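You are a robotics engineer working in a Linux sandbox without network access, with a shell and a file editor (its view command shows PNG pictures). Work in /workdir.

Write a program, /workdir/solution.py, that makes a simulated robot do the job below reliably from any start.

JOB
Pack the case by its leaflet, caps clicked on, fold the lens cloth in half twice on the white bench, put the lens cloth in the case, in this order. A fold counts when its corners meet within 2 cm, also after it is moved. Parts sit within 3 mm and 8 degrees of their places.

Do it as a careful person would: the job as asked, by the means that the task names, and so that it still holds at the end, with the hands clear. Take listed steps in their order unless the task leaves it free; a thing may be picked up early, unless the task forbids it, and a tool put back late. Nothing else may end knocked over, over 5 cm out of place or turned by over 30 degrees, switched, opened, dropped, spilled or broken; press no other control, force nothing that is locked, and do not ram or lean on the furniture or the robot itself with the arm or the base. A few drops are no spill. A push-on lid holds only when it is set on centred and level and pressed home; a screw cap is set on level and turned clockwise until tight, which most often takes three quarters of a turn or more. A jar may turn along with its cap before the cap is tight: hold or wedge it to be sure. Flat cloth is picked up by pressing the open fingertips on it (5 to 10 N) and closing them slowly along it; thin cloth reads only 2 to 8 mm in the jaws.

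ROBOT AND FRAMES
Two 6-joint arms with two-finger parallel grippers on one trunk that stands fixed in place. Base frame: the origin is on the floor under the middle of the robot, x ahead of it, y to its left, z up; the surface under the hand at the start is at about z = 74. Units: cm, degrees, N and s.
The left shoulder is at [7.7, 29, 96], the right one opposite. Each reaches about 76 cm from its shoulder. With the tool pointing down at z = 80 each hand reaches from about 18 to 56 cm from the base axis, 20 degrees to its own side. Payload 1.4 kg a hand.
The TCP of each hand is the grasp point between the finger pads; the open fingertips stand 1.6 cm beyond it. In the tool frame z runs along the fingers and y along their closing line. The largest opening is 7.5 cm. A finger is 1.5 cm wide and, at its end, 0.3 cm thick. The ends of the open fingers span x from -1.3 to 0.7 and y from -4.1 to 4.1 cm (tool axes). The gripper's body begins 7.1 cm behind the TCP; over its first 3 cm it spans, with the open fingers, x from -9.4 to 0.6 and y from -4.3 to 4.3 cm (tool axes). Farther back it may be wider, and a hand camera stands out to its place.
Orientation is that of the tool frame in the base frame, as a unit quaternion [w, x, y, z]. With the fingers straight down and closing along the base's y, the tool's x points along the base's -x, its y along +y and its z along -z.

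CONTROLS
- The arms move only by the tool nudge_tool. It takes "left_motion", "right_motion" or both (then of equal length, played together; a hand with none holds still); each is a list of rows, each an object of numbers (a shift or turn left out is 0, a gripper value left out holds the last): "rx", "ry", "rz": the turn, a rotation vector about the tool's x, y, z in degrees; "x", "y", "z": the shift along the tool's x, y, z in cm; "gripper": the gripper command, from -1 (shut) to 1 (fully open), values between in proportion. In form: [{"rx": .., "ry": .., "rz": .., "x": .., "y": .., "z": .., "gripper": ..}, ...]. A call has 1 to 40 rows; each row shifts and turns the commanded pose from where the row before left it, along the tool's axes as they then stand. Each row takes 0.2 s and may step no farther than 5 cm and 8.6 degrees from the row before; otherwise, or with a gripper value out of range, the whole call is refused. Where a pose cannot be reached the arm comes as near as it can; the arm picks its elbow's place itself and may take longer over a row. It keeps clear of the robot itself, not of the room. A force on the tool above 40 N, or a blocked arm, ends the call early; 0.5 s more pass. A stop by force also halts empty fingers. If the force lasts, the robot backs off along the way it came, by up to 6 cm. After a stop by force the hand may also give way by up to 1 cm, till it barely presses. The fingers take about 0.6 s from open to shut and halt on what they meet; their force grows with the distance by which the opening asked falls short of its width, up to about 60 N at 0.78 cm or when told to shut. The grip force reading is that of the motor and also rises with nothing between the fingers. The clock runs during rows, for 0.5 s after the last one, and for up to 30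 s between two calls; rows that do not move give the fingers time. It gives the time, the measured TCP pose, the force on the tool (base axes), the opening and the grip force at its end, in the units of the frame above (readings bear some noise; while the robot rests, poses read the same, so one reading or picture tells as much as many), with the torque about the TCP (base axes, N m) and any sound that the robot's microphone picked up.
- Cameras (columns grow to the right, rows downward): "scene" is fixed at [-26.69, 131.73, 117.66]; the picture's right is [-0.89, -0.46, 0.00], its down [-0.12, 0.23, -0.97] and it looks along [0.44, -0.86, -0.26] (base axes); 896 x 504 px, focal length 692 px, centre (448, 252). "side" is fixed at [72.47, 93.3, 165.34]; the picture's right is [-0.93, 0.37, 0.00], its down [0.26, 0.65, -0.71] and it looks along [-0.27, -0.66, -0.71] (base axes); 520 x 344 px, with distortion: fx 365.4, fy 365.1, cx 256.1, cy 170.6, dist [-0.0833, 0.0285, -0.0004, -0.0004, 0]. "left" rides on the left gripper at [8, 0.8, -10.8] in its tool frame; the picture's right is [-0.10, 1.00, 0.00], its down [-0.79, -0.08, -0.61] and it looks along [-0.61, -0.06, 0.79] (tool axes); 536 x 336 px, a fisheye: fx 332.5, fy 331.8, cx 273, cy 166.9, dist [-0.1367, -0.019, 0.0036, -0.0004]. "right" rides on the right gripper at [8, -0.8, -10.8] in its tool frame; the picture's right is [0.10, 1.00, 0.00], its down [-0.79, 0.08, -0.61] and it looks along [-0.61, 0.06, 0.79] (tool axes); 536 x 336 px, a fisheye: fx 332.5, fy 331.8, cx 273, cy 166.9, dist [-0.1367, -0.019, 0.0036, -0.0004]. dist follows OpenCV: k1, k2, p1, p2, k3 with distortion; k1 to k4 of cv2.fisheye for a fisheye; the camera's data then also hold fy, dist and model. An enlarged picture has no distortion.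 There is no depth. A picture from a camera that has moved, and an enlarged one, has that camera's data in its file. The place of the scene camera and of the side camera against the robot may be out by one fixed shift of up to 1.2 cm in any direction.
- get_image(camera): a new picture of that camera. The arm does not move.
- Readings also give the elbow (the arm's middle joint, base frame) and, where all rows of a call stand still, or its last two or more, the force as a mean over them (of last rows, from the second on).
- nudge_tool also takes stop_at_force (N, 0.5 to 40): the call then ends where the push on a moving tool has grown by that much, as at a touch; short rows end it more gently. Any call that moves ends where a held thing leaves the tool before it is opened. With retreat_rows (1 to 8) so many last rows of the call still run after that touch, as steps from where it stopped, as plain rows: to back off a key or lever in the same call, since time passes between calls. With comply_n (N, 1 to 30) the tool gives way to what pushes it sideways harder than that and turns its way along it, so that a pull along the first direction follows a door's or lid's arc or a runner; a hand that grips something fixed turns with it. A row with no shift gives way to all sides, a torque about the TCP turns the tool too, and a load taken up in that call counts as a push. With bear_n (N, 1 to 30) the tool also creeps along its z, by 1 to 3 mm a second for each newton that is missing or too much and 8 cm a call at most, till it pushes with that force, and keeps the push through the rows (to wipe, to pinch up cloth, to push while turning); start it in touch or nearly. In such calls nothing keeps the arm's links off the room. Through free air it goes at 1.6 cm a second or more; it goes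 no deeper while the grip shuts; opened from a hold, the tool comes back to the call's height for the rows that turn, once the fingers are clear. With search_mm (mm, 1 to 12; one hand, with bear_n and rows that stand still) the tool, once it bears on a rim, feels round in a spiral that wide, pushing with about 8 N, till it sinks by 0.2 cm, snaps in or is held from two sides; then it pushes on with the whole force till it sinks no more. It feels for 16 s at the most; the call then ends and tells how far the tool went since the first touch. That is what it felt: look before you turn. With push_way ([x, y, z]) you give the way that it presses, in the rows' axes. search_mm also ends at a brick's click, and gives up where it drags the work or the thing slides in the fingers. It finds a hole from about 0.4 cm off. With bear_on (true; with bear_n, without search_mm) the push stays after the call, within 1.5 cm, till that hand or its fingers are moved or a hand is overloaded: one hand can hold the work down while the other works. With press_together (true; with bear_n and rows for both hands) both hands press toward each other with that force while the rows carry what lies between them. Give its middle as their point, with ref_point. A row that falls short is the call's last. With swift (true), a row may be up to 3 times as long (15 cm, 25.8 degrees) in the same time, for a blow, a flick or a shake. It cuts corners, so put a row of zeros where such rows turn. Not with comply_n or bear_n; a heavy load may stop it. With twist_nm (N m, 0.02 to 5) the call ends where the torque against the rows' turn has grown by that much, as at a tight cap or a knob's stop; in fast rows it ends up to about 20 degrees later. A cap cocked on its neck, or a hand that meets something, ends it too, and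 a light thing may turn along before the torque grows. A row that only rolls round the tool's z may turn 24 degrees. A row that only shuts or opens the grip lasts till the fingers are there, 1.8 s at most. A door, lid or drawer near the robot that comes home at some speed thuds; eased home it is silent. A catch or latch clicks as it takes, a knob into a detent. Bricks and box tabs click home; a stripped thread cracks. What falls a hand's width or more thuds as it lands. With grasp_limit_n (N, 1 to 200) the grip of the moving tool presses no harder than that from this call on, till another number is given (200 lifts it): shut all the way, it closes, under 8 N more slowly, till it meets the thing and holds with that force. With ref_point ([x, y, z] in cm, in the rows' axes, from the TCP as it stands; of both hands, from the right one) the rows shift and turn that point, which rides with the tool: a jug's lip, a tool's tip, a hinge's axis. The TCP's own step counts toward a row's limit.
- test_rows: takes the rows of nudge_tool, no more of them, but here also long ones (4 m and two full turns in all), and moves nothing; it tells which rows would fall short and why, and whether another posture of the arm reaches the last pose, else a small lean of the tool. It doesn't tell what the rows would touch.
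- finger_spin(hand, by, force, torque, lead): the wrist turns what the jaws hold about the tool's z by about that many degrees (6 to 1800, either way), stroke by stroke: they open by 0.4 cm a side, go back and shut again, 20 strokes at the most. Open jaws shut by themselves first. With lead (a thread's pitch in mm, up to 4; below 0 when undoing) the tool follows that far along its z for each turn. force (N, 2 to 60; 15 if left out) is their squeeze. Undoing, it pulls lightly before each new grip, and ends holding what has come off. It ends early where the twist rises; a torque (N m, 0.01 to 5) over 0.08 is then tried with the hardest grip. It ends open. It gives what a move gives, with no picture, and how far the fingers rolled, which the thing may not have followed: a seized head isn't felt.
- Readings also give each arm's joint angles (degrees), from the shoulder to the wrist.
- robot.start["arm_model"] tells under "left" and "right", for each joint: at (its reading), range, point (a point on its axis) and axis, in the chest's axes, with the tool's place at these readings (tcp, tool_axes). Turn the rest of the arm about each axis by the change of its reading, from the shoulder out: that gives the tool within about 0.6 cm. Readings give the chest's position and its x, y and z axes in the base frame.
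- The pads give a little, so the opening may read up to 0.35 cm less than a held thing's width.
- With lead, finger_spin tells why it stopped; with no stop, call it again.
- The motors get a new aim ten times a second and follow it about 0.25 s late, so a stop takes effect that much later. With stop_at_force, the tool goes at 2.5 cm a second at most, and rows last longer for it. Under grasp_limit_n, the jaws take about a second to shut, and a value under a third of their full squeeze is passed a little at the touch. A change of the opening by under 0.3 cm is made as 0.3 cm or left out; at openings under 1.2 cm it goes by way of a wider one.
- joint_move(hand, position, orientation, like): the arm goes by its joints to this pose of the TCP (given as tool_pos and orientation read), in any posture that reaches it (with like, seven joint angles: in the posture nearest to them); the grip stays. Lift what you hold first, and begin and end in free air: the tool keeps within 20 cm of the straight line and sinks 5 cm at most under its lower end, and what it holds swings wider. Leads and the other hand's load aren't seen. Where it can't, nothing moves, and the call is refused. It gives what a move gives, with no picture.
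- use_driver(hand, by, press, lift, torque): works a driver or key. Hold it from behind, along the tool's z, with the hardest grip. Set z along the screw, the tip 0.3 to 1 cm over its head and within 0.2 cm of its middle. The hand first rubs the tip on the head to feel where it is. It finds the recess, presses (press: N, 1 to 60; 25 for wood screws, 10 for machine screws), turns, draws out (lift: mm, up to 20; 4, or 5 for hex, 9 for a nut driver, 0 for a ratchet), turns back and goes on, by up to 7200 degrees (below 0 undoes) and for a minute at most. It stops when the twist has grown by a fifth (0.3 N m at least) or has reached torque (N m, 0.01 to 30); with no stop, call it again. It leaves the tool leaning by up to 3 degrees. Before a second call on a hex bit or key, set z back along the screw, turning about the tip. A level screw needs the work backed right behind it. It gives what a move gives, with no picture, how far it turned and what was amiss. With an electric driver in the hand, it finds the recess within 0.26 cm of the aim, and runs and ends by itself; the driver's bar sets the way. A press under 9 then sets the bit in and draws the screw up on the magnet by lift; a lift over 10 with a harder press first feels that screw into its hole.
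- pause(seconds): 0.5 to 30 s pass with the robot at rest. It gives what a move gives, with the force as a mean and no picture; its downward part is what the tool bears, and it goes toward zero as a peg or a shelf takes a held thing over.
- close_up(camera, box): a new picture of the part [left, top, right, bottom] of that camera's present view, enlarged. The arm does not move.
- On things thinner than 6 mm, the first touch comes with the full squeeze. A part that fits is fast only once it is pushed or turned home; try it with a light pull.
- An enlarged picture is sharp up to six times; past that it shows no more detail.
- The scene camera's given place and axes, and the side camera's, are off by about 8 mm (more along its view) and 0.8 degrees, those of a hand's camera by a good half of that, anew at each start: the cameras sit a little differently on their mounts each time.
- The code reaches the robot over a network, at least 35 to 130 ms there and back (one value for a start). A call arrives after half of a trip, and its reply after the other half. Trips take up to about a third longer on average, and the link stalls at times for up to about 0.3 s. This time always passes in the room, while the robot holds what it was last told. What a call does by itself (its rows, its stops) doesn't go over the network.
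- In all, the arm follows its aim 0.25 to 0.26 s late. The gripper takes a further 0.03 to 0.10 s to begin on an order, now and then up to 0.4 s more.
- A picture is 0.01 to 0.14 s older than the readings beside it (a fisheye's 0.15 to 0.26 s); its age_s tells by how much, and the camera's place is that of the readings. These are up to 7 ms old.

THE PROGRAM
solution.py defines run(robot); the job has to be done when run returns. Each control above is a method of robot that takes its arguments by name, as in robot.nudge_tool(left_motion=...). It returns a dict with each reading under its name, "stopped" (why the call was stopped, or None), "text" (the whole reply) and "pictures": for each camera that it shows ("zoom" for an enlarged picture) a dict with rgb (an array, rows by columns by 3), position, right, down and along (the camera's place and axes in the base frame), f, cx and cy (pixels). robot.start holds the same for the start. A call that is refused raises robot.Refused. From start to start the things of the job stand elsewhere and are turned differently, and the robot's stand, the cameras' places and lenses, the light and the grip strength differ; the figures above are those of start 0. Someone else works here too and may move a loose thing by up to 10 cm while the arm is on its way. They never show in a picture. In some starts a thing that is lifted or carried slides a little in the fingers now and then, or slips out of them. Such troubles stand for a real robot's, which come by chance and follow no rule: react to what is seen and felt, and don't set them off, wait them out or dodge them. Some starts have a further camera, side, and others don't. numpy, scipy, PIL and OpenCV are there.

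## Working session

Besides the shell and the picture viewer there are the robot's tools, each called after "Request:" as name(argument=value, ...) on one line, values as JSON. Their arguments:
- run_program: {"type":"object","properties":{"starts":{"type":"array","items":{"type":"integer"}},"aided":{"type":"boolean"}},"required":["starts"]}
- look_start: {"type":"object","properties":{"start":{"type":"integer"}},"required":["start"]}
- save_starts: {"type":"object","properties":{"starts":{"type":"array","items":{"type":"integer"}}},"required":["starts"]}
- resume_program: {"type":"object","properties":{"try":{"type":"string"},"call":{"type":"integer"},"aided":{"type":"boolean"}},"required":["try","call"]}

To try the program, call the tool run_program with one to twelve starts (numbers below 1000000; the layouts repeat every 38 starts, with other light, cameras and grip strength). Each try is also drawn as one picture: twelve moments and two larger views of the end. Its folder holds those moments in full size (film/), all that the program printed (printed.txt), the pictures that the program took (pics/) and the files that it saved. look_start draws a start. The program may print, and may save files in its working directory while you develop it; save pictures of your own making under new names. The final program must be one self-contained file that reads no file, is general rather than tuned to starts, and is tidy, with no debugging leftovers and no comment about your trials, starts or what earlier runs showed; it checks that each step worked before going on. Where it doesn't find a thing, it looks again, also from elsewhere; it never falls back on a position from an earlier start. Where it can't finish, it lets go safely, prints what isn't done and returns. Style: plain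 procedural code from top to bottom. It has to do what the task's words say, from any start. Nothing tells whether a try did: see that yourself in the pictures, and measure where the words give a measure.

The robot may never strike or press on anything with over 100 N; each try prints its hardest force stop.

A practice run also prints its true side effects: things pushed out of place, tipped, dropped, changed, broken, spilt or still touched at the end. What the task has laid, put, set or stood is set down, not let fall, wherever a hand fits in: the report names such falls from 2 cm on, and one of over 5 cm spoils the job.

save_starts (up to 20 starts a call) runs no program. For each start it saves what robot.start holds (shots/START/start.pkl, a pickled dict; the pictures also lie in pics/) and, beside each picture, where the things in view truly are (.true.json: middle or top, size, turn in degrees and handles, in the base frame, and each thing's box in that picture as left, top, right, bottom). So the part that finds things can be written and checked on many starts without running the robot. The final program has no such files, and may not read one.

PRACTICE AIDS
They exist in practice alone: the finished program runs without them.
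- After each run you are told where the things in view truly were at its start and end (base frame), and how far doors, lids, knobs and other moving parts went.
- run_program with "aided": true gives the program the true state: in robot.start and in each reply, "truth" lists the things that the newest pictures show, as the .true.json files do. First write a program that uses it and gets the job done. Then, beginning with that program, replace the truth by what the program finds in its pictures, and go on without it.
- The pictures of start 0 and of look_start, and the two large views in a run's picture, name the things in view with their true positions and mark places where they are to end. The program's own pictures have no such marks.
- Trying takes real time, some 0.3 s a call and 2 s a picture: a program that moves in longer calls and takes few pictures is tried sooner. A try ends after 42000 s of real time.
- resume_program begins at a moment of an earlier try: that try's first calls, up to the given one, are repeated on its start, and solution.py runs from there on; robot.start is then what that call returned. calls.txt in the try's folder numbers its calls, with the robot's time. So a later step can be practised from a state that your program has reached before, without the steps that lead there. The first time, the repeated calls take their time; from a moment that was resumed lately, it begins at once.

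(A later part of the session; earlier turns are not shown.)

```bash
cd /workdir/dev; cat p7.py p8.py; cat y3.py x26.py
```

```text
# ---------------------------------------------------------------- seeing the cloth

CELL = .25
MAP_X, MAP_Y = np.arange(10, 95, CELL), np.arange(-55, 75, CELL)


def top_view(views, z=BENCH + .15):
    """The bench seen from above, put together from the views, and where any of them shows it."""
    places = grid_points(MAP_X, MAP_Y, z)
    total, sight = np.zeros((len(places), 3)), np.zeros(len(places))
    for view in views:
        pixels, eye = project(view, places), view['camera'][:3, 3] - places
        weight = usable(view, pixels) * (30 * eye[:, 2] / norm(eye) ** 2) ** 6
        total += sample(view['image'], pixels) * weight[:, None]
        sight += weight
    return (total / (sight[:, None] + 1e-12)).reshape(len(MAP_X), len(MAP_Y), 3), sight.reshape(len(MAP_X), -1) > .003


def yellowness(colours):
    """1 for the cloth and 0 for the bench, in light and in shade."""
    red, green, blue = np.moveaxis(colours, -1, 0)
    return np.clip((1 - blue / (green + 1e-3)) / .55, 0, 1) * (green > .7 * red) * (red > .95 * green) * (red > .25)


def find_front(views):
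    """The x at which the bench begins."""
    image, seen = top_view(views, BENCH)
    pale = (image.min(2) > .55) & (image.min(2) > .8 * image.max(2)) | (yellowness(image) > .5)
    span = abs(MAP_Y - W['scene']['case'][1, 3] - 10) < 40
    off = ((seen & ~pale)[:, span].sum(1) >= .7 * seen[:, span].sum(1))
    nearest = min(T[0, 3] for T in W['scene'].values())
    return MAP_X[off & (MAP_X < nearest)].max(initial=17) + 1


def cloth_outline(views):
    """Points around the largest yellow patch, and those of them beyond which nothing is seen."""
    image, seen = top_view(views)
    yellow = (seen & (yellowness(image) > .5)).astype(np.uint8)
    contours = cv2.findContours(cv2.morphologyEx(yellow, cv2.MORPH_OPEN, np.ones((3, 3))), cv2.RETR_EXTERNAL,
                                cv2.CHAIN_APPROX_NONE)[0]
    contour = max(contours, key=cv2.contourArea, default=None)
    if contour is None or cv2.contourArea(contour) * CELL ** 2 < 35:
        return np.zeros((0, 2)), np.zeros((0, 2))
    columns, rows = contour[:, 0].T
    outline = np.c_[MAP_X[rows], MAP_Y[columns]]
    return outline, outline[cv2.erode(seen.astype(np.uint8), np.ones((5, 5)))[rows, columns] == 0]


def rectangle(outline, line=90):
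    """The smallest rectangle around the points: middle, the axis nearest to the line, width along it, and length."""
    (x, y), sizes, angle = cv2.minAreaRect(outline.astype(np.float32))
    k = round((line - angle) / 90)
    return np.array([x, y]), angle + 90 * k, sizes[k % 2] - .5, sizes[1 - k % 2] - .5


def spots(piece, ahead, across):
    """Points of a rectangle, by shares of its half length and half width."""
    middle, line, width, length = piece
    return (middle + np.multiply.outer(ahead, direction(line - 90)) * length / 2
            + np.multiply.outer(across, direction(line)) * width / 2)


def see_cloth(hand, piece):
    """Looks at the cloth, which is thought to be this rectangle, till all of its outline is seen."""
    views, need = [], np.ones(8)
    targets = spots(piece, [-1, -1, -1, 0, 1, 1, 1, 0], [-1, 0, 1, 1, 1, 0, -1, -1])
    for attempt in range(8):
        hand, T, worth = best_view([hand] if attempt < 4 else SIDE, np.c_[targets, np.full(len(need), BENCH)], need)
        use(hand)
        travel(hand, T, FULL_OPEN)
        views.append(look(hand))
        outline, unsure = cloth_outline(views)
        if len(unsure) < .01 * len(outline):
            return outline, views
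        need = need * (1 - .8 * worth)
        if len(unsure):
            unsure = unsure[::1 + len(unsure) // 8]
            targets = np.vstack([targets, unsure + 3 * unit(unsure - outline.mean(0))])
            need = np.r_[need / 3, np.ones(len(unsure))]
    raise Trouble('the cloth is not in plain sight')


def see_edge(view, start, along, inward):
    """How far inward of the stretch from start to start + along the view shows an edge of the cloth, or None."""
    across = np.arange(-3, 3.01, .05)
    places = start + np.linspace(0, 1, 15)[:, None, None] * along + across[:, None] * inward
    pixels = project(view, np.dstack([places, np.full(places.shape[:2], BENCH + .15)]))
    yellow, seen = yellowness(sample(view['image'], pixels)), usable(view, pixels)
    steps = np.where(seen[:, 12:] & seen[:, :-12], yellow[:, 12:] - yellow[:, :-12], 0)
    found = [np.average(across[6:-6], weights=np.maximum(s - .7 * s.max(), 0)) for s in steps if s.max() > .5]
    return np.median(found) if len(found) > 3 else None


def see_corner(view, place, course, leg=1.5, height=.15):
    """The corner of the cloth that lies near the place and points along the course, or None if it is hidden.

    It is the corner of the right angle that just holds the cloth's tip, over legs of the given length.
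    """
    steps = np.arange(-3 - leg, 4, .05)
    places = place + steps[:, None, None] * direction(course - 45) + steps[:, None] * direction(course + 45)
    pixels = project(view, np.dstack([places, np.full(places.shape[:2], BENCH + height)]))
    seen = usable(view, pixels)
    yellow = ((yellowness(sample(view['image'], pixels)) > .5) & seen).astype(np.uint8)
    cells = np.argwhere(cv2.morphologyEx(yellow, cv2.MORPH_OPEN, np.ones((5, 5))))
    if not len(cells):
        return None
    i, j = cells[cells.sum(1) > cells.sum(1).max() - leg / .05].max(0)
    plain = 10 < min(i, j) and max(i, j) < len(steps) - 6 and seen[norm(places - places[i, j]) < .7].all()
    return places[i, j] if plain else None


# ---------------------------------------------------------------- handling the cloth

TIP = shift(.7, 0, 1.6)     # the corner of the fingertips that meets the bench
INSET = 1.2                 # how far from the cloth's side the fingertips pinch
LEANS = np.array([(turn, pitch, roll) for turn in range(-36, 37, 12) for pitch in range(-15, 46, 10)
                  for roll in range(-45, 61, 15)], float)
UPRIGHT = LEANS[(LEANS[:, 2] == 0) & (LEANS[:, 1] > 0)]
# First fold: how far past the middle each hand pinches, and its roll in laying down.
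PAST, ROLL = {'left': .4, 'right': -.1}, {'left': 35, 'right': 45}
GIRTH = np.array([8, 8, 8, 8, 6, 5, 4.5, 4.5, 4.5, 4.5])    # radii of an arm, from the shoulder to the hand
OPT = dict(gape=5.3, out=.9, hook=3.3, side=.7, endz=.8, inl=2.0, lead=1.3, dip=2.7, over=1.2, nip=1.4, reopen=1)
STRICT = (10, 30, 12)       # leeway of the lean in laying down
NO_WAY = 50                 # the cost of what cannot be done
# Ways of the fingertips: distance to the side on which the cloth comes to lie, and height.
HOVER = np.array([(0, 0), (0, 7)])
LAY = np.array([(20, 14.5), (19, 12.2), (14, 10.3), (9, 7), (5, 3.5), (0, 1.2)])
PULL = 13.0                 # how far the strip is drawn in as its near end is lifted


def leaning(points, yaw, leans):
    """Tool poses with the fingertips at the points, for each lean (turn, pitch and roll) from the yaw."""
    turn, pitch, roll = np.reshape(leans, (-1, 3)).T
    R = Rotation.from_euler('ZXY', np.c_[yaw + turn, roll, 180 - pitch], degrees=True).as_matrix()
    poses = np.tile(np.eye(4), np.shape(points)[:-1] + (len(R), 1, 1))
    poses[..., :3, :3], poses[..., :3, 3] = R, np.asarray(points)[..., None, :] - R @ TIP[:3, 3]
    return poses


def way_points(places, line, way):
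    """The points of a way that ends at each of the places, coming from the left of the line."""
    xy = np.reshape(places, (-1, 1, 2)) + way[:, :1] * direction(line + 90)
    return np.dstack([xy, np.broadcast_to(BENCH + way[:, 1], xy.shape[:2])])


def lean_costs(hand, points, yaw, leans, liked=(0, 15, 0), fence=(0, np.inf), leeway=(25, 50, 45)):
    """What each lean costs at each point; much if out of reach, in the way of things, or beyond the fence.

    The fence keeps the hands apart. It is given by its bearing and its distance from the fingertips.
    """
    hull = hand_points(5)[::2] - TIP[:3, 3]
    cloud = hull[hull[:, 2] < -3] @ leaning(np.zeros(3), yaw, leans)[:, :3, :3].transpose(0, 2, 1)
    room = joint_room(hand, leaning(points, yaw, leans))
    free = (room > -8) & ((cloud[..., :2] @ direction(fence[0])).max(1) < fence[1])
    index = np.nonzero(free)
    cloud = points[index[:-1]][:, None] + cloud[index[-1]]
    free[index] = (on_map(W['floor'], cloud) < cloud[..., 2] - 1).all(1)
    return (3 * np.exp(-np.maximum(room, -8) / 3) + NO_WAY * (room < 0) + 9 * NO_WAY * ~free
            + (((leans - liked) / leeway) ** 2).sum(1))


def line_ends(middles, line, span):
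    """Place, yaw and fence of each hand on a line: far apart both face along it, close together they face each other."""
    left, right = (middles + s * span / 2 * direction(line) for s in (1, -1))
    if span > 20:
        return {'right': (right, line, (line, 7.5)), 'left': (left, line, (line + 180, span - 9))}
    return {'right': (right, line, (line, 3.5)), 'left': (left, line + 180, (line + 180, 3.5))}


def skeleton(hand, poses):
    """Middles of balls, with the radii in GIRTH, that fill the arm at each of the poses."""
    q = np.radians(joints_for(hand, poses))
    out = np.c_[direction(-SIDE[hand] * np.degrees(q[:, 0])), np.zeros(len(q))]
    angles = np.c_[q[:, 1], q[:, 1] + q[:, 2] - np.pi / 2, q[:, 1] + q[:, 2]][:, [0, 0, 0, 1, 2, 2, 2, 2], None]
    links = np.array([8.8, 8.8, 8.8, 6, 6.1, 6.1, 6.1, 6.1])[:, None] * (np.sin(angles) * out[:, None] + np.cos(angles) * [0, 0, 1])
    arm = [6, 30 * SIDE[hand], 96] + 2 * out[:, None] + np.cumsum(links, 1)
    return np.hstack([arm, placed_points(poses, np.array([(-4.4, 0, -16.6), (-4.4, 0, -11)]))])


def lean_pair(point, line, span, liked, leeway=(25, 50, 45)):
    """The cost and the poses of the best leans for both hands around a point, with the arms clear of each other."""
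    costs, poses, balls = [], [], []
    for hand, (place, yaw, fence) in line_ends(point[:2], line, span).items():
        cost = lean_costs(hand, np.r_[place, point[2]][None], yaw, LEANS, liked[hand], fence, leeway)[0]
        good = cost.argsort()[:60]
        costs.append(cost[good])
        poses.append(leaning(np.r_[place, point[2]], yaw, LEANS[good]))
        balls.append(skeleton(hand, poses[-1]))
    gaps = (norm(balls[0][:, None, :, None] - balls[1][:, None]) - GIRTH[:, None] - GIRTH).min((2, 3))
    cost = costs[0][:, None] + costs[1] + np.exp(np.minimum(4 - gaps, 6))
    i, j = np.unravel_index(cost.argmin(), cost.shape)
    note(('gap', gaps[i, j]))
    return cost[i, j], {'right': poses[0][i], 'left': poses[1][j]}


def both_cost(middles, line, span, way):
    """For each middle the cost of having both hands upright on the line, at the heights of the way."""
    return sum(lean_costs(hand, way_points(places, line, way), yaw, UPRIGHT, fence=fence).mean(1).min(-1)
               for hand, (places, yaw, fence) in line_ends(middles, line, span).items())


def lay_cost(end, line, span):
    """The cost of drawing the hanging cloth down till the fingertips are around the end."""
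    liked = {hand: (0, 20, ROLL[hand]) for hand in SIDE}
    first, middle, last = way_points(end, line, LAY[[0, 3, -1]])[0]
    return np.mean([lean_pair(first, line, span, liked)[0], lean_pair(middle, line, span, liked)[0],
                    lean_pair(last, line, span, liked, STRICT)[0]])


def flip_costs(middles, line, width, length):
    """For each middle of a strip, the cost of laying its near end on its far end."""
    ahead, span = direction(line - 90), width - 3.1
    starts = middles - (length / 2 - 3) * ahead
    room = (middles - PULL * ahead)[:, 0] - abs(ahead[1]) * width / 2 - W['front']
    return (both_cost(starts - ahead, line, span, HOVER) + both_cost(starts - 4 * ahead, line, span, np.array([(0, 13)]))
            + both_cost(starts + (length - 1 - PULL) * ahead, line, span, HOVER) + room / 15 + NO_WAY * (room < 2))


def free_places(line, width, length, step=2.0):
    """Middles at which such a rectangle lies on the bench, clear of all things."""
    middles = grid_points(np.arange(W['front'] + 6, 62, step), np.arange(-40, 40, step))[:, :2]
    ground = spots((middles[:, None], line, width, length), *grid_points(*[np.linspace(-1, 1, 15)] * 2).T[:2])
    return middles[((on_map(W['floor'], ground) == BENCH) & (ground[..., 0] > W['front'])).all(1)]


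def cheapest(options, what):
    """The rest of the option whose first entry, its cost, is the lowest."""
    best = min(options, key=lambda option: option[0], default=[np.inf])
    note(('cost', what, round(best[0], 1)))
    if best[0] > NO_WAY / 3:
        raise Trouble('there is no way to ' + what)
    return best[1:]


def fingertips(hand):
    return (tool_now(hand) @ TIP)[:3, 3]


def set_all_fingers(hands, widths):
    return send({hand: [joints_for(hand, W['command'][hand])] * len(widths) for hand in hands}, widths)


def bear_down(hand, force):
    for _ in range(3):
        height = fingertips(hand)[2]
        press(hand, TIP, force)
        if height - fingertips(hand)[2] < .6:
            break


def land(hand, down, width, force):
    """Presses the open fingertips on the cloth at the pose."""
    glide(hand, shift(z=.8) @ down, 1.5, width)
    settle(hand, shift(z=.8) @ down, within=(.15, .15, .4, .7, .7, 3))
    glide(hand, shift(z=-.2) @ down, .4)
    bear_down(hand, force)


def pinch(hands, width, force, sweep=(0, 0, 0)):
    """Closes the fingers along the cloth on which they press; gives the thinnest hold.

    With a sweep the hands move that way meanwhile, so that the finger on that side stays where it is.
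    """
    W['squeeze'].update(dict.fromkeys(hands, 200))
    widths = np.r_[np.arange(width, 1.25, -.35), 0, 0]
    steps = np.outer((width - np.maximum(widths, .6)) / 2 + OPT['lead'], sweep)
    if not send({hand: [joints_for(hand, shift(*step) @ W['command'][hand]) for step in steps] for hand in hands}, widths):
        for hand in hands:
            press(hand, TIP, force)
        set_all_fingers(hands, [0, 0])
    for hand in hands:
        press(hand, TIP, 0)
    return min(map(opening, hands))


def unpinch(hands, width):
    """Opens the fingers and lifts them off."""
    widths = np.minimum(np.arange(1.3, width + 1, .6), width)
    follow({hand: [tool_now(hand)] * len(widths) for hand in hands}, widths)
    follow(paths_to({hand: tool_now(hand) for hand in hands}, {hand: shift(z=6) @ tool_now(hand) for hand in hands}, 1))


def slide(piece, goal, goal_line):
    """Draws the flat cloth over the bench under both fingertips, till its middle lies at the goal."""
    middle, line, width, length = piece
    steps = np.linspace(0, 1, 3 + int(max(norm(goal - middle), abs(goal_line - line) / 3) / 1.5))
    frames = np.array([pose(rot([0, 0, line - 90 + k * (goal_line - line)]), [*(middle + k * (goal - middle)), BENCH])
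                       for k in steps])
    options = []
    for x, y, _ in grid_points(np.array([-1, 0, 1]) * (length / 2 - 5), np.array([-1, 0, 1]) * (width / 2 - 5.5)):
        way = apply(frames[-1], [x, y, 0]) - apply(frames[0], [x, y, 0])
< truncated lines 292-345 >
...he pose."""
    travel(hand, pose_to_see(hand, down, places), 4)
    view = look(hand)
    glide(hand, shift(z=4) @ down)
    return view


def aim_between(hand, down, piece):
    """Moves the pose for a pinch at the hand's side of the flat cloth till it is midway between the two corners."""
    line, place, out = piece[1], (down @ TIP)[:2, 3], direction(piece[1]) * SIDE[hand]
    corners, ahead = spots(piece, [1, -1], SIDE[hand]), direction(line - 90)
    view = view_from_above(hand, down, corners)
    seen = [see_corner(view, corner, bearing(corner - piece[0])) for corner in corners]
    edge = see_edge(view, place + INSET * out - 2.5 * ahead, 5 * ahead, -out)
    moved = [ahead @ (found - corner) for found, corner in zip(seen, corners) if found is not None]
    note(('aim', hand, *seen, edge))
    return shift(*((np.mean(moved) if moved else 0) + PAST[hand]) * ahead - (edge or 0) * out) @ down


def move_line(point, line, span, liked, leeway=(25, 50, 45), width=None):
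    """Brings the fingertips of both hands together onto a line around a point; with a width they open on the way."""
    left, right = fingertips('left'), fingertips('right')
    start, start_line, ways = (left + right) / 2, bearing(left - right), {hand: [tool_now(hand)] for hand in SIDE}
    for k in np.linspace(0, 1, 2 + int(max(norm(point - start) / 6, abs(line - start_line) / 15)))[1:]:
        cost, poses = lean_pair(start + k * (point - start), start_line + k * (line - start_line), span, liked, leeway)
        note(('pair', cost))
        for hand, way in paths_to({hand: way[-1] for hand, way in ways.items()}, poses, .4 if width else 1.5, 4).items():
            ways[hand] += way
    widths = width and np.minimum(opening('left') + .7 * np.arange(2, len(ways['left']) + 1), width)
    if not follow({hand: way[1:] for hand, way in ways.items()}, widths) or min(map(opening, SIDE)) < .06:
        raise Trouble('the cloth slipped from the fingers')


def plan_strip(piece):
    """Where the fingertips end the first fold, and on what line, so that both hands reach the strip for the second."""
    middle, line, width, length = piece
    options = []
    for goal_line in range(-20, 31, 10):
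        middles = free_places(goal_line, width + 3, length / 2 + 3)
        again = flip_costs(middles, goal_line + 90, length / 2, width) + norm(middles - middle) / 100
        for i in again.argsort()[:12]:
            end = middles[i] - (length / 4 - 2.3) * direction(goal_line + 90)
            options.append((again[i] + lay_cost(end, goal_line, width - 2 * INSET) + abs(goal_line) / 100, end, goal_line))
    return cheapest(options, 'lay down the folded cloth')


def fold_first(piece):
    """Lifts the cloth by both ends of its midline, so that the halves hang together, and draws it down as a strip."""
    middle, line, width, length = piece
    goal, goal_line = plan_strip(piece)
    leans, downs = {}, {}
    park('left')
    for hand, (place, yaw, fence) in line_ends(middle, line, width - 2 * INSET).items():
        leans[hand] = upright_lean(hand, place, yaw, fence)
        downs[hand] = aim_between(hand, leaning(np.r_[place, BENCH], yaw, leans[hand])[0], piece)
    note(('fold', goal, goal_line, *leans.values()))
    for hand, down in downs.items():
        land(hand, down, 4.2, 8)
    if pinch(SIDE, 4.2, 8) < .08:
        raise Trouble('the hands did not get the cloth')
    note('pinched')
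    left, right = fingertips('left'), fingertips('right')
    span, rolled = norm(left - right) - .3, {hand: (0, leans[hand][1], ROLL[hand]) for hand in SIDE}
    follow(paths_to({hand: tool_now(hand) for hand in SIDE}, {hand: shift(z=3.5) @ tool_now(hand) for hand in SIDE}, 1))
    move_line((left + right) / 2 + [0, 0, 15.5], bearing(left - right), span, leans)
    for k, point in enumerate(way_points(goal, goal_line, LAY)[0]):
        move_line(point, goal_line, span, *((leans,) if k < 1 else (rolled,) if k < 4 else (rolled, STRICT)))
    unpinch(SIDE, 3.5)
    note('rel')
    park('right')
    W['active'] = 'left'
    return goal + (length / 4 - 2.3) * direction(goal_line + 90), goal_line + 90, length / 2, width


def scoop_end(piece):
    """Scoops up both layers of the strip's near end at its corners. Gives the leans and the left hand's inset."""
    _, line, width, _ = piece
    axes, gape, inl = direction(line + np.array([-90, 0])), OPT['gape'], OPT['inl']
    middle, span = spots(piece, -1, 0) + [gape / 2 - OPT['out'], (1.1 - inl) / 2] @ axes, width - 1.1 - inl
    leans, downs, corners = {}, {}, {}
    for attempt in range(4):
        park('left')
        for hand, (place, yaw, fence) in line_ends(middle, line, span).items():
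            leans[hand], corner = upright_lean(hand, place, yaw, fence), spots(piece, -1, SIDE[hand])
            down = leaning(np.r_[place, BENCH], yaw, leans[hand] + [0, 0, 3 * SIDE[hand]])[0]
            seen = see_corner(view_from_above(hand, down, [corner]), corner, line + 90 - 45 * SIDE[hand])
            note(('aim', hand, corner, seen))
            corners[hand] = corner if seen is None else seen
            downs[hand] = shift(*corners[hand] - corner) @ down
        note(('fold', *leans.values()))
        for hand, down in downs.items():
            land(hand, down, gape, 6 + attempt)
        inset = (corners['left'] - fingertips('left')[:2]) @ axes[1]
        note('landed2')
        thinnest = pinch(SIDE, gape, 6 + attempt, np.r_[axes[0], 0])
        note('shut2')
        if thinnest > .178 - .01 * attempt and max(map(opening, SIDE)) < .7 + .1 * attempt and attempt >= OPT.get('again', 0):
            return leans, inset
        left, right = fingertips('left'), fingertips('right')
        for back, z in (3.5, .4), (4.5, 5):
            move_line(np.r_[(left + right)[:2] / 2 - back * axes[0], BENCH + z], bearing(left - right), norm(left - right), leans, STRICT, 3)
            note('flat2')
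    raise Trouble('the hands do not get both layers of the cloth')


def fold_second(piece):
    """Lays the strip's near end on its far end and strokes it flat."""
    middle, line, width, length = piece
    axes = direction(line + np.array([-90, 0]))
    cheapest([flip_costs(middle[None], line, width, length)], 'fold the strip')
    leans, inset = scoop_end(piece)
    start, across = (fingertips('left') + fingertips('right'))[:2] / 2, (fingertips('left') - fingertips('right'))[:2]
    span, turn = norm(across) - .2, 0
    for along, z in (.9, 3), (-6, 13), (-3, 10.5):
        move_line(np.r_[start + along * axes[0], BENCH + z], bearing(across), span, leans)
    note('way2')
    far = spots(piece, 1, 1) + [-PULL, 1.3] @ axes
    for along, aside, z in (-5, 1.5, 5), (-2.5, 1.5, 2.7), (0, .5, 1.8), (OPT['over'], 0, 1.8), (0, 0, OPT['endz']):
        end = far + [along - OPT['hook'], aside - inset - OPT['side']] @ axes - span / 2 * direction(line + turn)
        move_line(np.r_[end, BENCH + z], line + turn, span, leans, STRICT)
        seen = see_corner(look('left'), far, line - 45) if aside else None
        note(('aim', 'far', far, seen, inset))
        far = far if seen is None else seen
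        other = see_corner(look('right'), far - width * axes[1], line - 135, height=1.2) if aside and not along else None
        turn = turn if other is None else np.clip(bearing(far - other) - line, -6, 6)
    note('laid2')
    for along, z in (4.4, .6), (4.4, -.4), (4.4, 2.5), (0, 2.5), (OPT['dip'] - 1.85, .9), (OPT['dip'] - 1.85, -.2):
        move_line(np.r_[end + along * axes[0], BENCH + z], line + turn, span, leans, STRICT, 3.4)
        if along == 4.4 and z != .6: note('stroked2')
    bear_down('left', 6)
    note('borne2')
    widths = np.linspace(3.4, 3.4 - OPT['nip'], 5)
    set_fingers('left', widths[1:])
    note('nipped2')
    set_fingers('left', widths[-2::-1] if OPT['reopen'] else widths[-1:])
    press('left', TIP, 0)
    note('opened2')
    move_line(np.r_[end + (OPT['dip'] - 1.85) * axes[0], BENCH + 7], line + turn, span, leans)
    note('rel2')
    park('right')
    W['active'] = 'left'
    return far - [length / 4, width / 2] @ axes, line, width, length / 2


# ---------------------------------------------------------------- bringing the folded cloth into the case

NIP = 2.5       # how far from the closed corner the fingertips pinch
TRAIL = 10.0    # how far behind the fingertips lies the point about which the dragged cloth turns
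LANE = -21.0    # the x, in the case's frame, along which it passes the case


def drag_way(place, course, reach):
    """Points of the fingertips and courses that draw the cloth along the front of the case and slantwise into the bay.

    The cloth's middle is reach behind the fingertips.
    """
    case = W['scene']['case']
    slant = direction(45)
    pivot = apply(inv(case), np.r_[place - TRAIL * direction(course), BENCH])[:2]
    stations = [(LANE, min(pivot[1] - 8, CASE_HALF[1] + 12)), BAY_MIDDLE + LANE * slant / slant[0],
                BAY_MIDDLE - (TRAIL - reach) * slant]
    stations = stations[2 if pivot[1] - pivot[0] < BAY_MIDDLE[1] + 4 else 1 if pivot[1] < CASE_HALF[1] + 14 else 0:]
    pivots, courses = [pivot], [course - bearing(case[:, 0])]
    for station in stations:
        turn = (bearing(station - pivots[-1]) - courses[-1] + 180) % 360 - 180
        swing, run = 1 + int(abs(turn) / 9), 1 + int(norm(station - pivots[-1]) / 2)
        pivots += [pivots[-1]] * swing + list(np.linspace(pivots[-1], station, run + 1)[1:])
        courses += list(courses[-1] + turn * np.minimum(np.arange(1, swing + run + 1) / swing, 1))
    xy = np.array(pivots) + TRAIL * direction(np.array(courses))
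    outside = (abs(xy) - CASE_HALF).max(1)
    heights = np.interp(outside, [4, 8], [CASE_RIM + 1.5, 1.6])
    return apply(case, np.c_[xy, heights]), np.array(courses) + bearing(case[:, 0])


def plan_drag(points, courses):
    """The hand, its pose for the pinch and its poses along as much of the way as is best done with one hold."""
    holds = []
    for hand in SIDE:
        for flip in (0, 180):
            along = np.array([lean_costs(hand, p[None], c + flip, LEANS, (0, 20, 0))[0] for p, c in zip(points, courses)])
            take = np.array([lean_costs(hand, way_points(p[:2], 0, HOVER), c + flip, UPRIGHT, (0, 20, 0))[0].mean(0)
                             for p, c in zip(points, courses)]) + (UPRIGHT[:, 0] / 12) ** 2 + 9 * (points[:, 2:] > BENCH + 2)
            holds.append((hand, flip, along, take))
    rest = np.zeros(len(points))
    for i in range(len(points) - 2, -1, -1):
        options = [(2 + take[i].min() + np.maximum.accumulate(along[i:].min(1))[1:] + rest[i + 1:], hand, flip, along, take)
                   for hand, flip, along, take in holds]
        cost, hand, flip, along, take = min(options, key=lambda option: option[0].min())
        rest[i] = cost.min()
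    cheapest([(rest[0] - 4,)], 'bring the cloth to the case')
    poses = [leaning(p, c + flip, LEANS[k])[0] for p, c, k in zip(points[:cost.argmin() + 2], courses, along.argmin(1))]
    return hand, leaning(np.r_[points[0, :2], BENCH], courses[0] + flip, UPRIGHT[take[0].argmin()])[0], poses


def stow(piece, course):
    """Draws the folded cloth by its closed corner, which points along the course, into the bay."""
    for _ in range(4):
        middle, line, width, length = piece
        reach = np.hypot(width, length) / 2 - NIP
        place = middle + reach * direction(course)
        points, courses = drag_way(place, course, reach)
        hand, down, poses = plan_drag(points, courses)
        note(('drag', hand, place, course, heading(down), len(poses), len(points)))
        use(hand)
        travel(hand, shift(z=7) @ down, 6)
        corner = place + NIP * direction(course)
        seen = see_corner(look(hand), corner, course, 4, .7)
        down = down if seen is None else shift(*seen - corner) @ down
        land(hand, down, 6, 5)
        if pinch([hand], 6, 5) < .1:
            raise Trouble('the hand did not get the cloth')
        note('nipped')
        way = sum((path_to(A, B, 1.5, 5) for A, B in zip([tool_now(hand)] + poses[1:], poses[1:])), [])
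        for i in range(0, len(way), 12):
            if not follow({hand: way[i:i + 12]}) or opening(hand) < .08:
                raise Trouble('the cloth slipped from the fingers')
            note('dragged')
        glide(hand, shift(z=BENCH + 1.2 - fingertips(hand)[2]) @ tool_now(hand), .6)
        course = courses[len(poses) - 1]
        piece = fingertips(hand)[:2] - reach * direction(course), course + 45, width, length
        unpinch([hand], 4.5)
        note('left')
        if len(poses) == len(points):
            return piece
        piece = rectangle(see_cloth(hand, piece)[0], course + 45)
        course = piece[1] - 45


TR={}
def tc():
    c=true_cloth()
    return c if c is None or OPT.get('axis',90) else c[[3,0,1,2]]
def st(tag,pic=False):
    r=tc() if 'o' in FR else None
    if r is None: return
    M=np.c_[FR['u'],FR['v']];c=(r[:,:2]-FR['o'])@M;d=norm(r[:,None]-r[None])
    tp=[np.r_[(fingertips(h)[:2]-FR['o'])@M,fingertips(h)[2]-74].round(1) for h in SIDE]
    log(f'{tag:7s} u',c[:,0].round(1),'v',c[:,1].round(1),'z',(r[:,2]-74).round(1),'max',d.max().round(1),'w',opening('left'),opening('right'),*tp,len(CALLS))
    if pic: scenepic(tag,r.mean(0)+[-4,-6,2],half=(85,50))
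    return r
def frame2():
    c=tc()
    if c is None: return
    c=c[:,:2];u=unit(c[0]+c[3]-c[1]-c[2]);FR.update(u=u,v=direction(bearing(u)+90),o=c[2],k=2);log('o',c[2],bearing(u));st('strip')
def note(tag):
    if type(tag)==tuple:
        if tag[0] in('fold','drag','aim','cost') or tag[0]=='pair' and tag[1]>6: log(*tag)
    elif tag.endswith('2') or tag in('nipped','left'):
        r=st(tag,tag in FR.get('pics',()))
        if tag in('rel2','left') and r is not None:
            c=(r[:,:2]-r[:,:2].mean(0))@np.c_[FR['u'],FR['v']];print(tag,'u',c[:,0].round(1),'v',c[:,1].round(1),'max',norm(r[:,None]-r[None]).max().round(1))
    elif tag=='rel':
        c=tc()
        if c is None: return
        U=unit((c[1]+c[2]-c[0]-c[3])[:2]);u,v=c[:,:2]@U,c[:,:2]@direction(bearing(U)-90)
        print('fold 1 gap %.1f %.1f shear %.1f %.1f'%(v[0]-v[3],v[1]-v[2],u[0]-u[3],u[1]-u[2]))


def run(robot):
    begin(robot);OPT.update(VAR.get(START,{}));print(VAR.get(START));ROLL['left']=OPT.get('roll',ROLL['left'])
    try:
        views=survey();o,_=cloth_outline(views);W['front']=find_front(views)
        W['floor']=floor_map(1.5);P=rectangle(o,OPT.get('axis',90))
        for attempt in range(4):
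            o,views=see_cloth('left',P);P=rectangle(o,OPT.get('axis',90))
            if attempt==3 or not bring_near(P): break
        dump();log('FLAT call',len(CALLS),P)
        Q=packet(fold_first(P),'strip');dump();log('STRIP call',len(CALLS),Q);frame2();FR['pics']=('rel2',)
        Q=fold_second(Q);dump();log('PACKET call',len(CALLS),Q)
    except Exception: log(traceback.format_exc());print('FAILED',traceback.format_exc()[-100:])
    dump()


VAR={k:dict(axis=0) for k in(0,403,388,391,385,410,460)}
```

```bash
cd /workdir/dev; sed -n '/^def slide/,/^def view_from_above/p' p8.py; cat mock.py | head -120; cat ed.py sq; ls ../runs | tail -12
```

```text
def slide(piece, goal, goal_line):
    """Draws the flat cloth over the bench under both fingertips, till its middle lies at the goal."""
    middle, line, width, length = piece
    steps = np.linspace(0, 1, 3 + int(max(norm(goal - middle), abs(goal_line - line) / 3) / 1.5))
    frames = np.array([pose(rot([0, 0, line - 90 + k * (goal_line - line)]), [*(middle + k * (goal - middle)), BENCH])
                       for k in steps])
    options = []
    for x, y, _ in grid_points(np.array([-1, 0, 1]) * (length / 2 - 5), np.array([-1, 0, 1]) * (width / 2 - 5.5)):
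        way = apply(frames[-1], [x, y, 0]) - apply(frames[0], [x, y, 0])
        lead = unit(way) @ (apply(frames[0], [x, y, 0]) - frames[0][:3, 3])
        for hand in SIDE:
            for yaw in range(-180, 180, 30):
                for pitch in (5, 20, 35):
                    poses = frames @ tool([x, y, 0], yaw, pitch) @ inv(TIP)
                    room, cloud = joint_room(hand, poses).min(), placed_points(poses, hand_points(6)[::2])
                    if room > 2 and (on_map(W['floor'], cloud) < cloud[..., 2] + 1).all():
                        options.append((-norm(way) - lead + pitch / 10 + 20 / room, hand, poses))
    hand, poses = cheapest(options, 'slide the cloth into reach')
    use(hand)
    travel(hand, shift(z=2) @ poses[0], 6)
    settle(hand, shift(z=.6) @ poses[0], within=(.5, .5, .4, .6, .6, 5))
    follow({hand: [poses[0]] * 8 + list(poses)}, bear_n=3)
    lag = (poses[-1] @ TIP)[:2, 3] - fingertips(hand)[:2]       # the soft wrist stays behind by about as much each time
    follow({hand: path_to(tool_now(hand), shift(*lag) @ poses[-1], least=8)}, bear_n=3)
    glide(hand, shift(z=4) @ tool_now(hand), 1.5)


def bring_near(piece):
    """Slides the flat cloth to where both hands reach the ends of its midline; tells whether that was needed."""
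    middle, line, width, length = piece
    now, options = both_cost(middle, line, width - 2 * INSET, HOVER)[0], []
    for goal_line in range(70, 111, 10) if line > 45 else range(-20, 31, 10):
        middles = free_places(goal_line, width - 1, length - 1, 1.5)
        cost = both_cost(middles, goal_line, width - 2 * INSET, HOVER) + norm(middles - middle) / 40
        options += [(c + abs(goal_line - line) / 100, m, goal_line) for c, m in zip(cost, middles)]
    goal, goal_line = cheapest(options + [(now - .8, middle, line)], 'reach the cloth with both hands')
    if goal is not middle:
        slide(piece, goal, goal_line)
    return goal is not middle


# ---------------------------------------------------------------- folding

def pose_to_see(hand, down, places):
    """The pose nearest to a hover over down at which the hand's camera shows most of the ground around the places."""
    view, wrist = W['open view'][hand], shift(-4.4, 0, -24)
    around = np.vstack([grid_points([x - 1.6, x + 1.6], [y - 1.6, y + 1.6]) for x, y in places])
    options = []
    for tilt, height, _ in grid_points(np.arange(0, 36, 5), np.arange(7, 20)):
        T = shift(z=height) @ down @ wrist @ twist([0, 0, 0, 0, tilt, 0]) @ inv(wrist)
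        cloud = apply(T, hand_points(4))
        if (T @ TIP)[2, 3] > BENCH + 5.5 and (cloud[:, 2] > on_map(W['floor'], cloud) + 1.5).all():
            hidden = ~usable(view, project(view, apply(view['tool'] @ inv(T), around)))
            options.append((hidden.sum() + tilt / 25 + height / 15 + np.maximum(1 - joint_room(hand, T), 0), T))
    return cheapest(options, 'look at the cloth')[0]


def upright_lean(hand, place, yaw, fence):
    return UPRIGHT[lean_costs(hand, way_points(place, 0, HOVER), yaw, UPRIGHT, fence=fence)[0].sum(0).argmin()]


def view_from_above(hand, down, places):
"""kinematic stand-in for the robot, to catch crashes offline: python3 mock.py layout [file]"""
import sys,os,pickle,time,numpy as np,cv2
os.chdir('/workdir');sys.path.insert(0,'dev')
from lay import truth
M={};exec(open('dev/p1.py').read()+open('dev/p2.py').read(),M);globals().update({k:v for k,v in M.items() if k[0]!='_'})
NAMES={'polish tin':'tin','eye loupe':'loupe','lens brush':'brush','dust blower':'blower','swab tube':'swab tube','lens cleaner':'cleaner','cleaner cap':'cleaner cap','swab cap':'swab cap','polish cap':'tin cap','blue case':'case'}
M['hand_hulls']=lambda w:[ConvexHull([[x,k*(w/2+y),z] for z,xs,ys in ((1.55,(.65,-.8),(0,.3)),(-7.1,(.7,-9.4),(0,2.2))) for x in xs for y in ys]).equations for k in (1,-1)]
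class Robot:
    class Refused(Exception): pass
    def __init__(s,lay):
        s.T=truth(lay);s.scene={NAMES[n]:shift(t['centre'][0],t['centre'][1],74) for n,t in s.T.items() if n in NAMES}
        s.cmd={h:tool([30.6,12.9*SIDE[h],95.9]) for h in SIDE};s.q={h:joints_for(h,s.cmd[h]) for h in SIDE};s.w={h:7.5 for h in SIDE};s.t=0;s.held={};s.n=0
        s.start=s.reply();s.start['truth']=list(s.T.values())
    def reply(s,text=''):
        r={'stopped':None,'text':text,'time_s':s.t}
        for h in SIDE:
            T=forward(h,s.q[h]);r.update({h+'_tool_pos':T[:3,3],h+'_orientation':np.roll(Rotation.from_matrix(T[:3,:3]).as_quat(),1),h+'_width':s.w[h],h+'_joint angles':np.insert(s.q[h],2,0),h+'_wrist_force':np.zeros(3),h+'_gripper_force':0,h+'_moment':np.zeros(3)})
        return r
    def floor(s,n,P):
        c=apply(inv(s.scene['case']),P[:3,3])
        if n+' cap' not in SHAPE and n not in POCKET:
            b={'tin cap':'tin','swab cap':'swab tube','cleaner cap':'cleaner'}[n]
            if norm(s.scene[b][:2,3]-P[:2,3])<1: return s.scene[b][2,3]+{'tin':2.4,'swab tube':5.9,'cleaner':6.0}[b]
        if (abs(c[:2])<CASE_HALF).all(): return 74+(CASE_FLOOR if n in POCKET and norm(c[:2]-POCKET[n][:2])<.3 else FOAM_TOP)
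        return 74
    def step(s,h,g=None):
        q=joints_for(h,s.cmd[h])
        if not np.isfinite(q).all(): print('MOCK unreachable',h,s.cmd[h][:3,3]);return
        d=np.array([.15,.9,.3,.45,.45,.4]);q=q-[0,-.15,0,0,0,0];s.q[h]=np.clip(np.clip(s.q[h],q-d,q+d),*LIMITS.T);T=forward(h,s.q[h])
        if h in s.held:
            n,G=s.held[h];P=T@G;f=s.floor(n,P)
            if P[2,3]<f:
                T=shift(0,0,f-P[2,3])@T;s.q[h]=joints_for(h,T)
            s.scene[n]=T@G
        z=apply(T,[.7,0,1.6])[2]
        if z<74.1: T=shift(0,0,74.1-z)@T;s.q[h]=joints_for(h,T)
        if g is not None:
            w=(g+1)*3.75;s.w[h]=max(w,.2*(z<74.5))
            for n in SHAPE:
                p=apply(inv(s.scene[n]),apply(T,[0,0,.8]));R=SHAPE[n][:,1].max()
                if norm(p[:2])<1.2 and -.3<p[2]<SHAPE[n][:,0].max()+.3 and (h not in s.held or s.held[h][0]==n):
                    if w<2*R:
                        s.w[h]=2*R-.1
                        if h not in s.held: G=inv(T)@s.scene[n];G[1,3]=0;s.held[h]=(n,G)
                    elif h in s.held: del s.held[h];P=s.scene[n];s.scene[n]=shift(P[0,3],P[1,3],s.floor(n,P))
    def nudge_tool(s,left_motion=None,right_motion=None,**k):
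        s.n+=1
        for h,rows in (('left',left_motion),('right',right_motion)):
            assert rows is None or 0<len(rows)<=40
            for r in rows or []:
                v=np.array([r.get(a,0) for a in ('x','y','z','rx','ry','rz')]);assert norm(v[:3])<=5 and norm(v[3:])<=8.6,v
                s.cmd[h]=s.cmd[h]@twist(v);s.step(h,r.get('gripper'));s.t+=.2
        s.t+=.6;return s.reply('heard: snap' if any('cap' in n and s.scene[n][2,3]<s.floor(n,s.scene[n])+.02 and s.scene[n][2,3]>76 for n,_ in s.held.values()) else '')
    def pause(s,seconds): s.t+=seconds;return s.reply()
    def joint_move(s,hand,position,orientation):
        s.cmd[hand]=pose(Rotation.from_quat(np.roll(orientation,-1)).as_matrix(),position);s.step(hand);s.t+=1;return s.reply()
    def cam(s,h):
        z=unit(np.array([-.61,-.06*SIDE[h],.79]));x=unit(np.cross([-.79,-.08*SIDE[h],-.61],z));T=forward(h,s.q[h])
        return {'tool':T,'camera':T@pose(np.array([x,np.cross(z,x),z]).T,[8,.8*SIDE[h],-10.8]),'opening':s.w[h],'other hand':(forward(OTHER[h],s.q[OTHER[h]]),s.w[OTHER[h]]),'f':np.array([332.5,332.5]),'centre':np.array([273,167.]),'dist':np.array([-.1367,-.019,.0036,-.0004]),'image':np.zeros((336,536,3))}
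    def draw(s,v):
        h,w=v['image'].shape[:2];U=np.mgrid[:h,:w][::-1].reshape(2,-1).T.astype(float);i,c=expect(v,U,s.scene)
        d=rays(v,U);o=v['camera'][:3,3];P=o+d*((74-o[2])/d[:,2:]);C=np.array(s.T['lens cloth']['corners'])[:,:2]
        ins=np.array([np.cross(C[j]-C[j-1],P[:,:2]-C[j-1]) for j in range(4)]);c[(i==-1)&((ins>0).all(0)|(ins<0).all(0))]=COLOUR['cloth']
        c[(i==-1)&(P[:,0]<s.scene['case'][0,3]-31)]=(.3,.6,.8);c[i==-2]=.22
        T=v['camera'];p={'rgb':cv2.GaussianBlur((c.reshape(h,w,3)*170+np.random.randn(h,w,3)*3).clip(0,255),(0,0),.7).astype(np.uint8),'position':T[:3,3],'right':T[:3,0],'down':T[:3,1],'along':T[:3,2],'f':v['f'][0],'cx':v['centre'][0],'cy':v['centre'][1]}
        if v['dist'] is not None: p.update(model='fisheye',dist=v['dist'],fy=v['f'][1])
        return p
    def get_image(s,camera): return {'pictures':{camera:s.draw(s.cam(camera))} if camera in SIDE else {camera:s.draw(s.cam('left'))},'truth':[s.T['lens cloth']]}
    def close_up(s,camera,box):
        if camera not in SIDE: return {'pictures':{'zoom':s.draw(s.cam('left'))}}
        v=s.cam(camera);assert 0<=box[0]<box[2]<=536 and 0<=box[1]<box[3]<=336,box
        z=rays(v,np.array([(box[0]+box[2])/2,(box[1]+box[3])/2]));x=unit(np.cross(v['camera'][:3,1],z));v['camera'][:3,:3]=np.array([x,np.cross(z,x),z]).T
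        v.update(dist=None,f=np.full(2,332.*300/(box[2]-box[0])),centre=np.full(2,150.),image=np.zeros((300,300,3)));return {'pictures':{'zoom':s.draw(v)}}
if __name__=='__main__':
    import warnings;warnings.simplefilter('ignore',DeprecationWarning)
    src=open('solution.py').read();os.makedirs('/tmp/mock',exist_ok=True)
    for lay in sys.argv[1:]:
        os.chdir('/workdir');R=Robot(int(lay));os.chdir('/tmp/mock');G={};exec(compile(src,'/workdir/solution.py','exec'),G);t0=time.time();G['run'](R)
        print('MOCK',lay,'done',R.n,'calls',round(R.t),'s sim',round(time.time()-t0),'s real')
import sys
class F:
    def __init__(s,p): s.p='/workdir/dev/'+p;s.t=open(s.p).read()
    def rep(s,a,b):
        assert s.t.count(a)==1,(s.t.count(a),a)
        s.t=s.t.replace(a,b);open(s.p,'w').write(s.t);return s
    def fn(s,name,new):
        a=s.t.index('def %s('%name);b=s.t.find('\n\n\n',a);b=len(s.t) if b<0 else b
        s.t=s.t[:a]+new.strip('\n')+(s.t[b:] or '\n');open(s.p,'w').write(s.t)
    def add(s,new): s.t=s.t.rstrip('\n')+'\n\n\n'+new.strip('\n')+'\n\n\n';open(s.p,'w').write(s.t)
#!/bin/bash
sed -E 's/ +/ /g; s/\[ /[/g; s/ \]/]/g; s/([ \[-])0\./\1./g' | cut -c1-${1:-150}
078_start49
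078_start52
078_start55
078_start57
078_start64
078_start69
079_start38
079_start40
079_start44
079_start48
079_start49
079_start64
```

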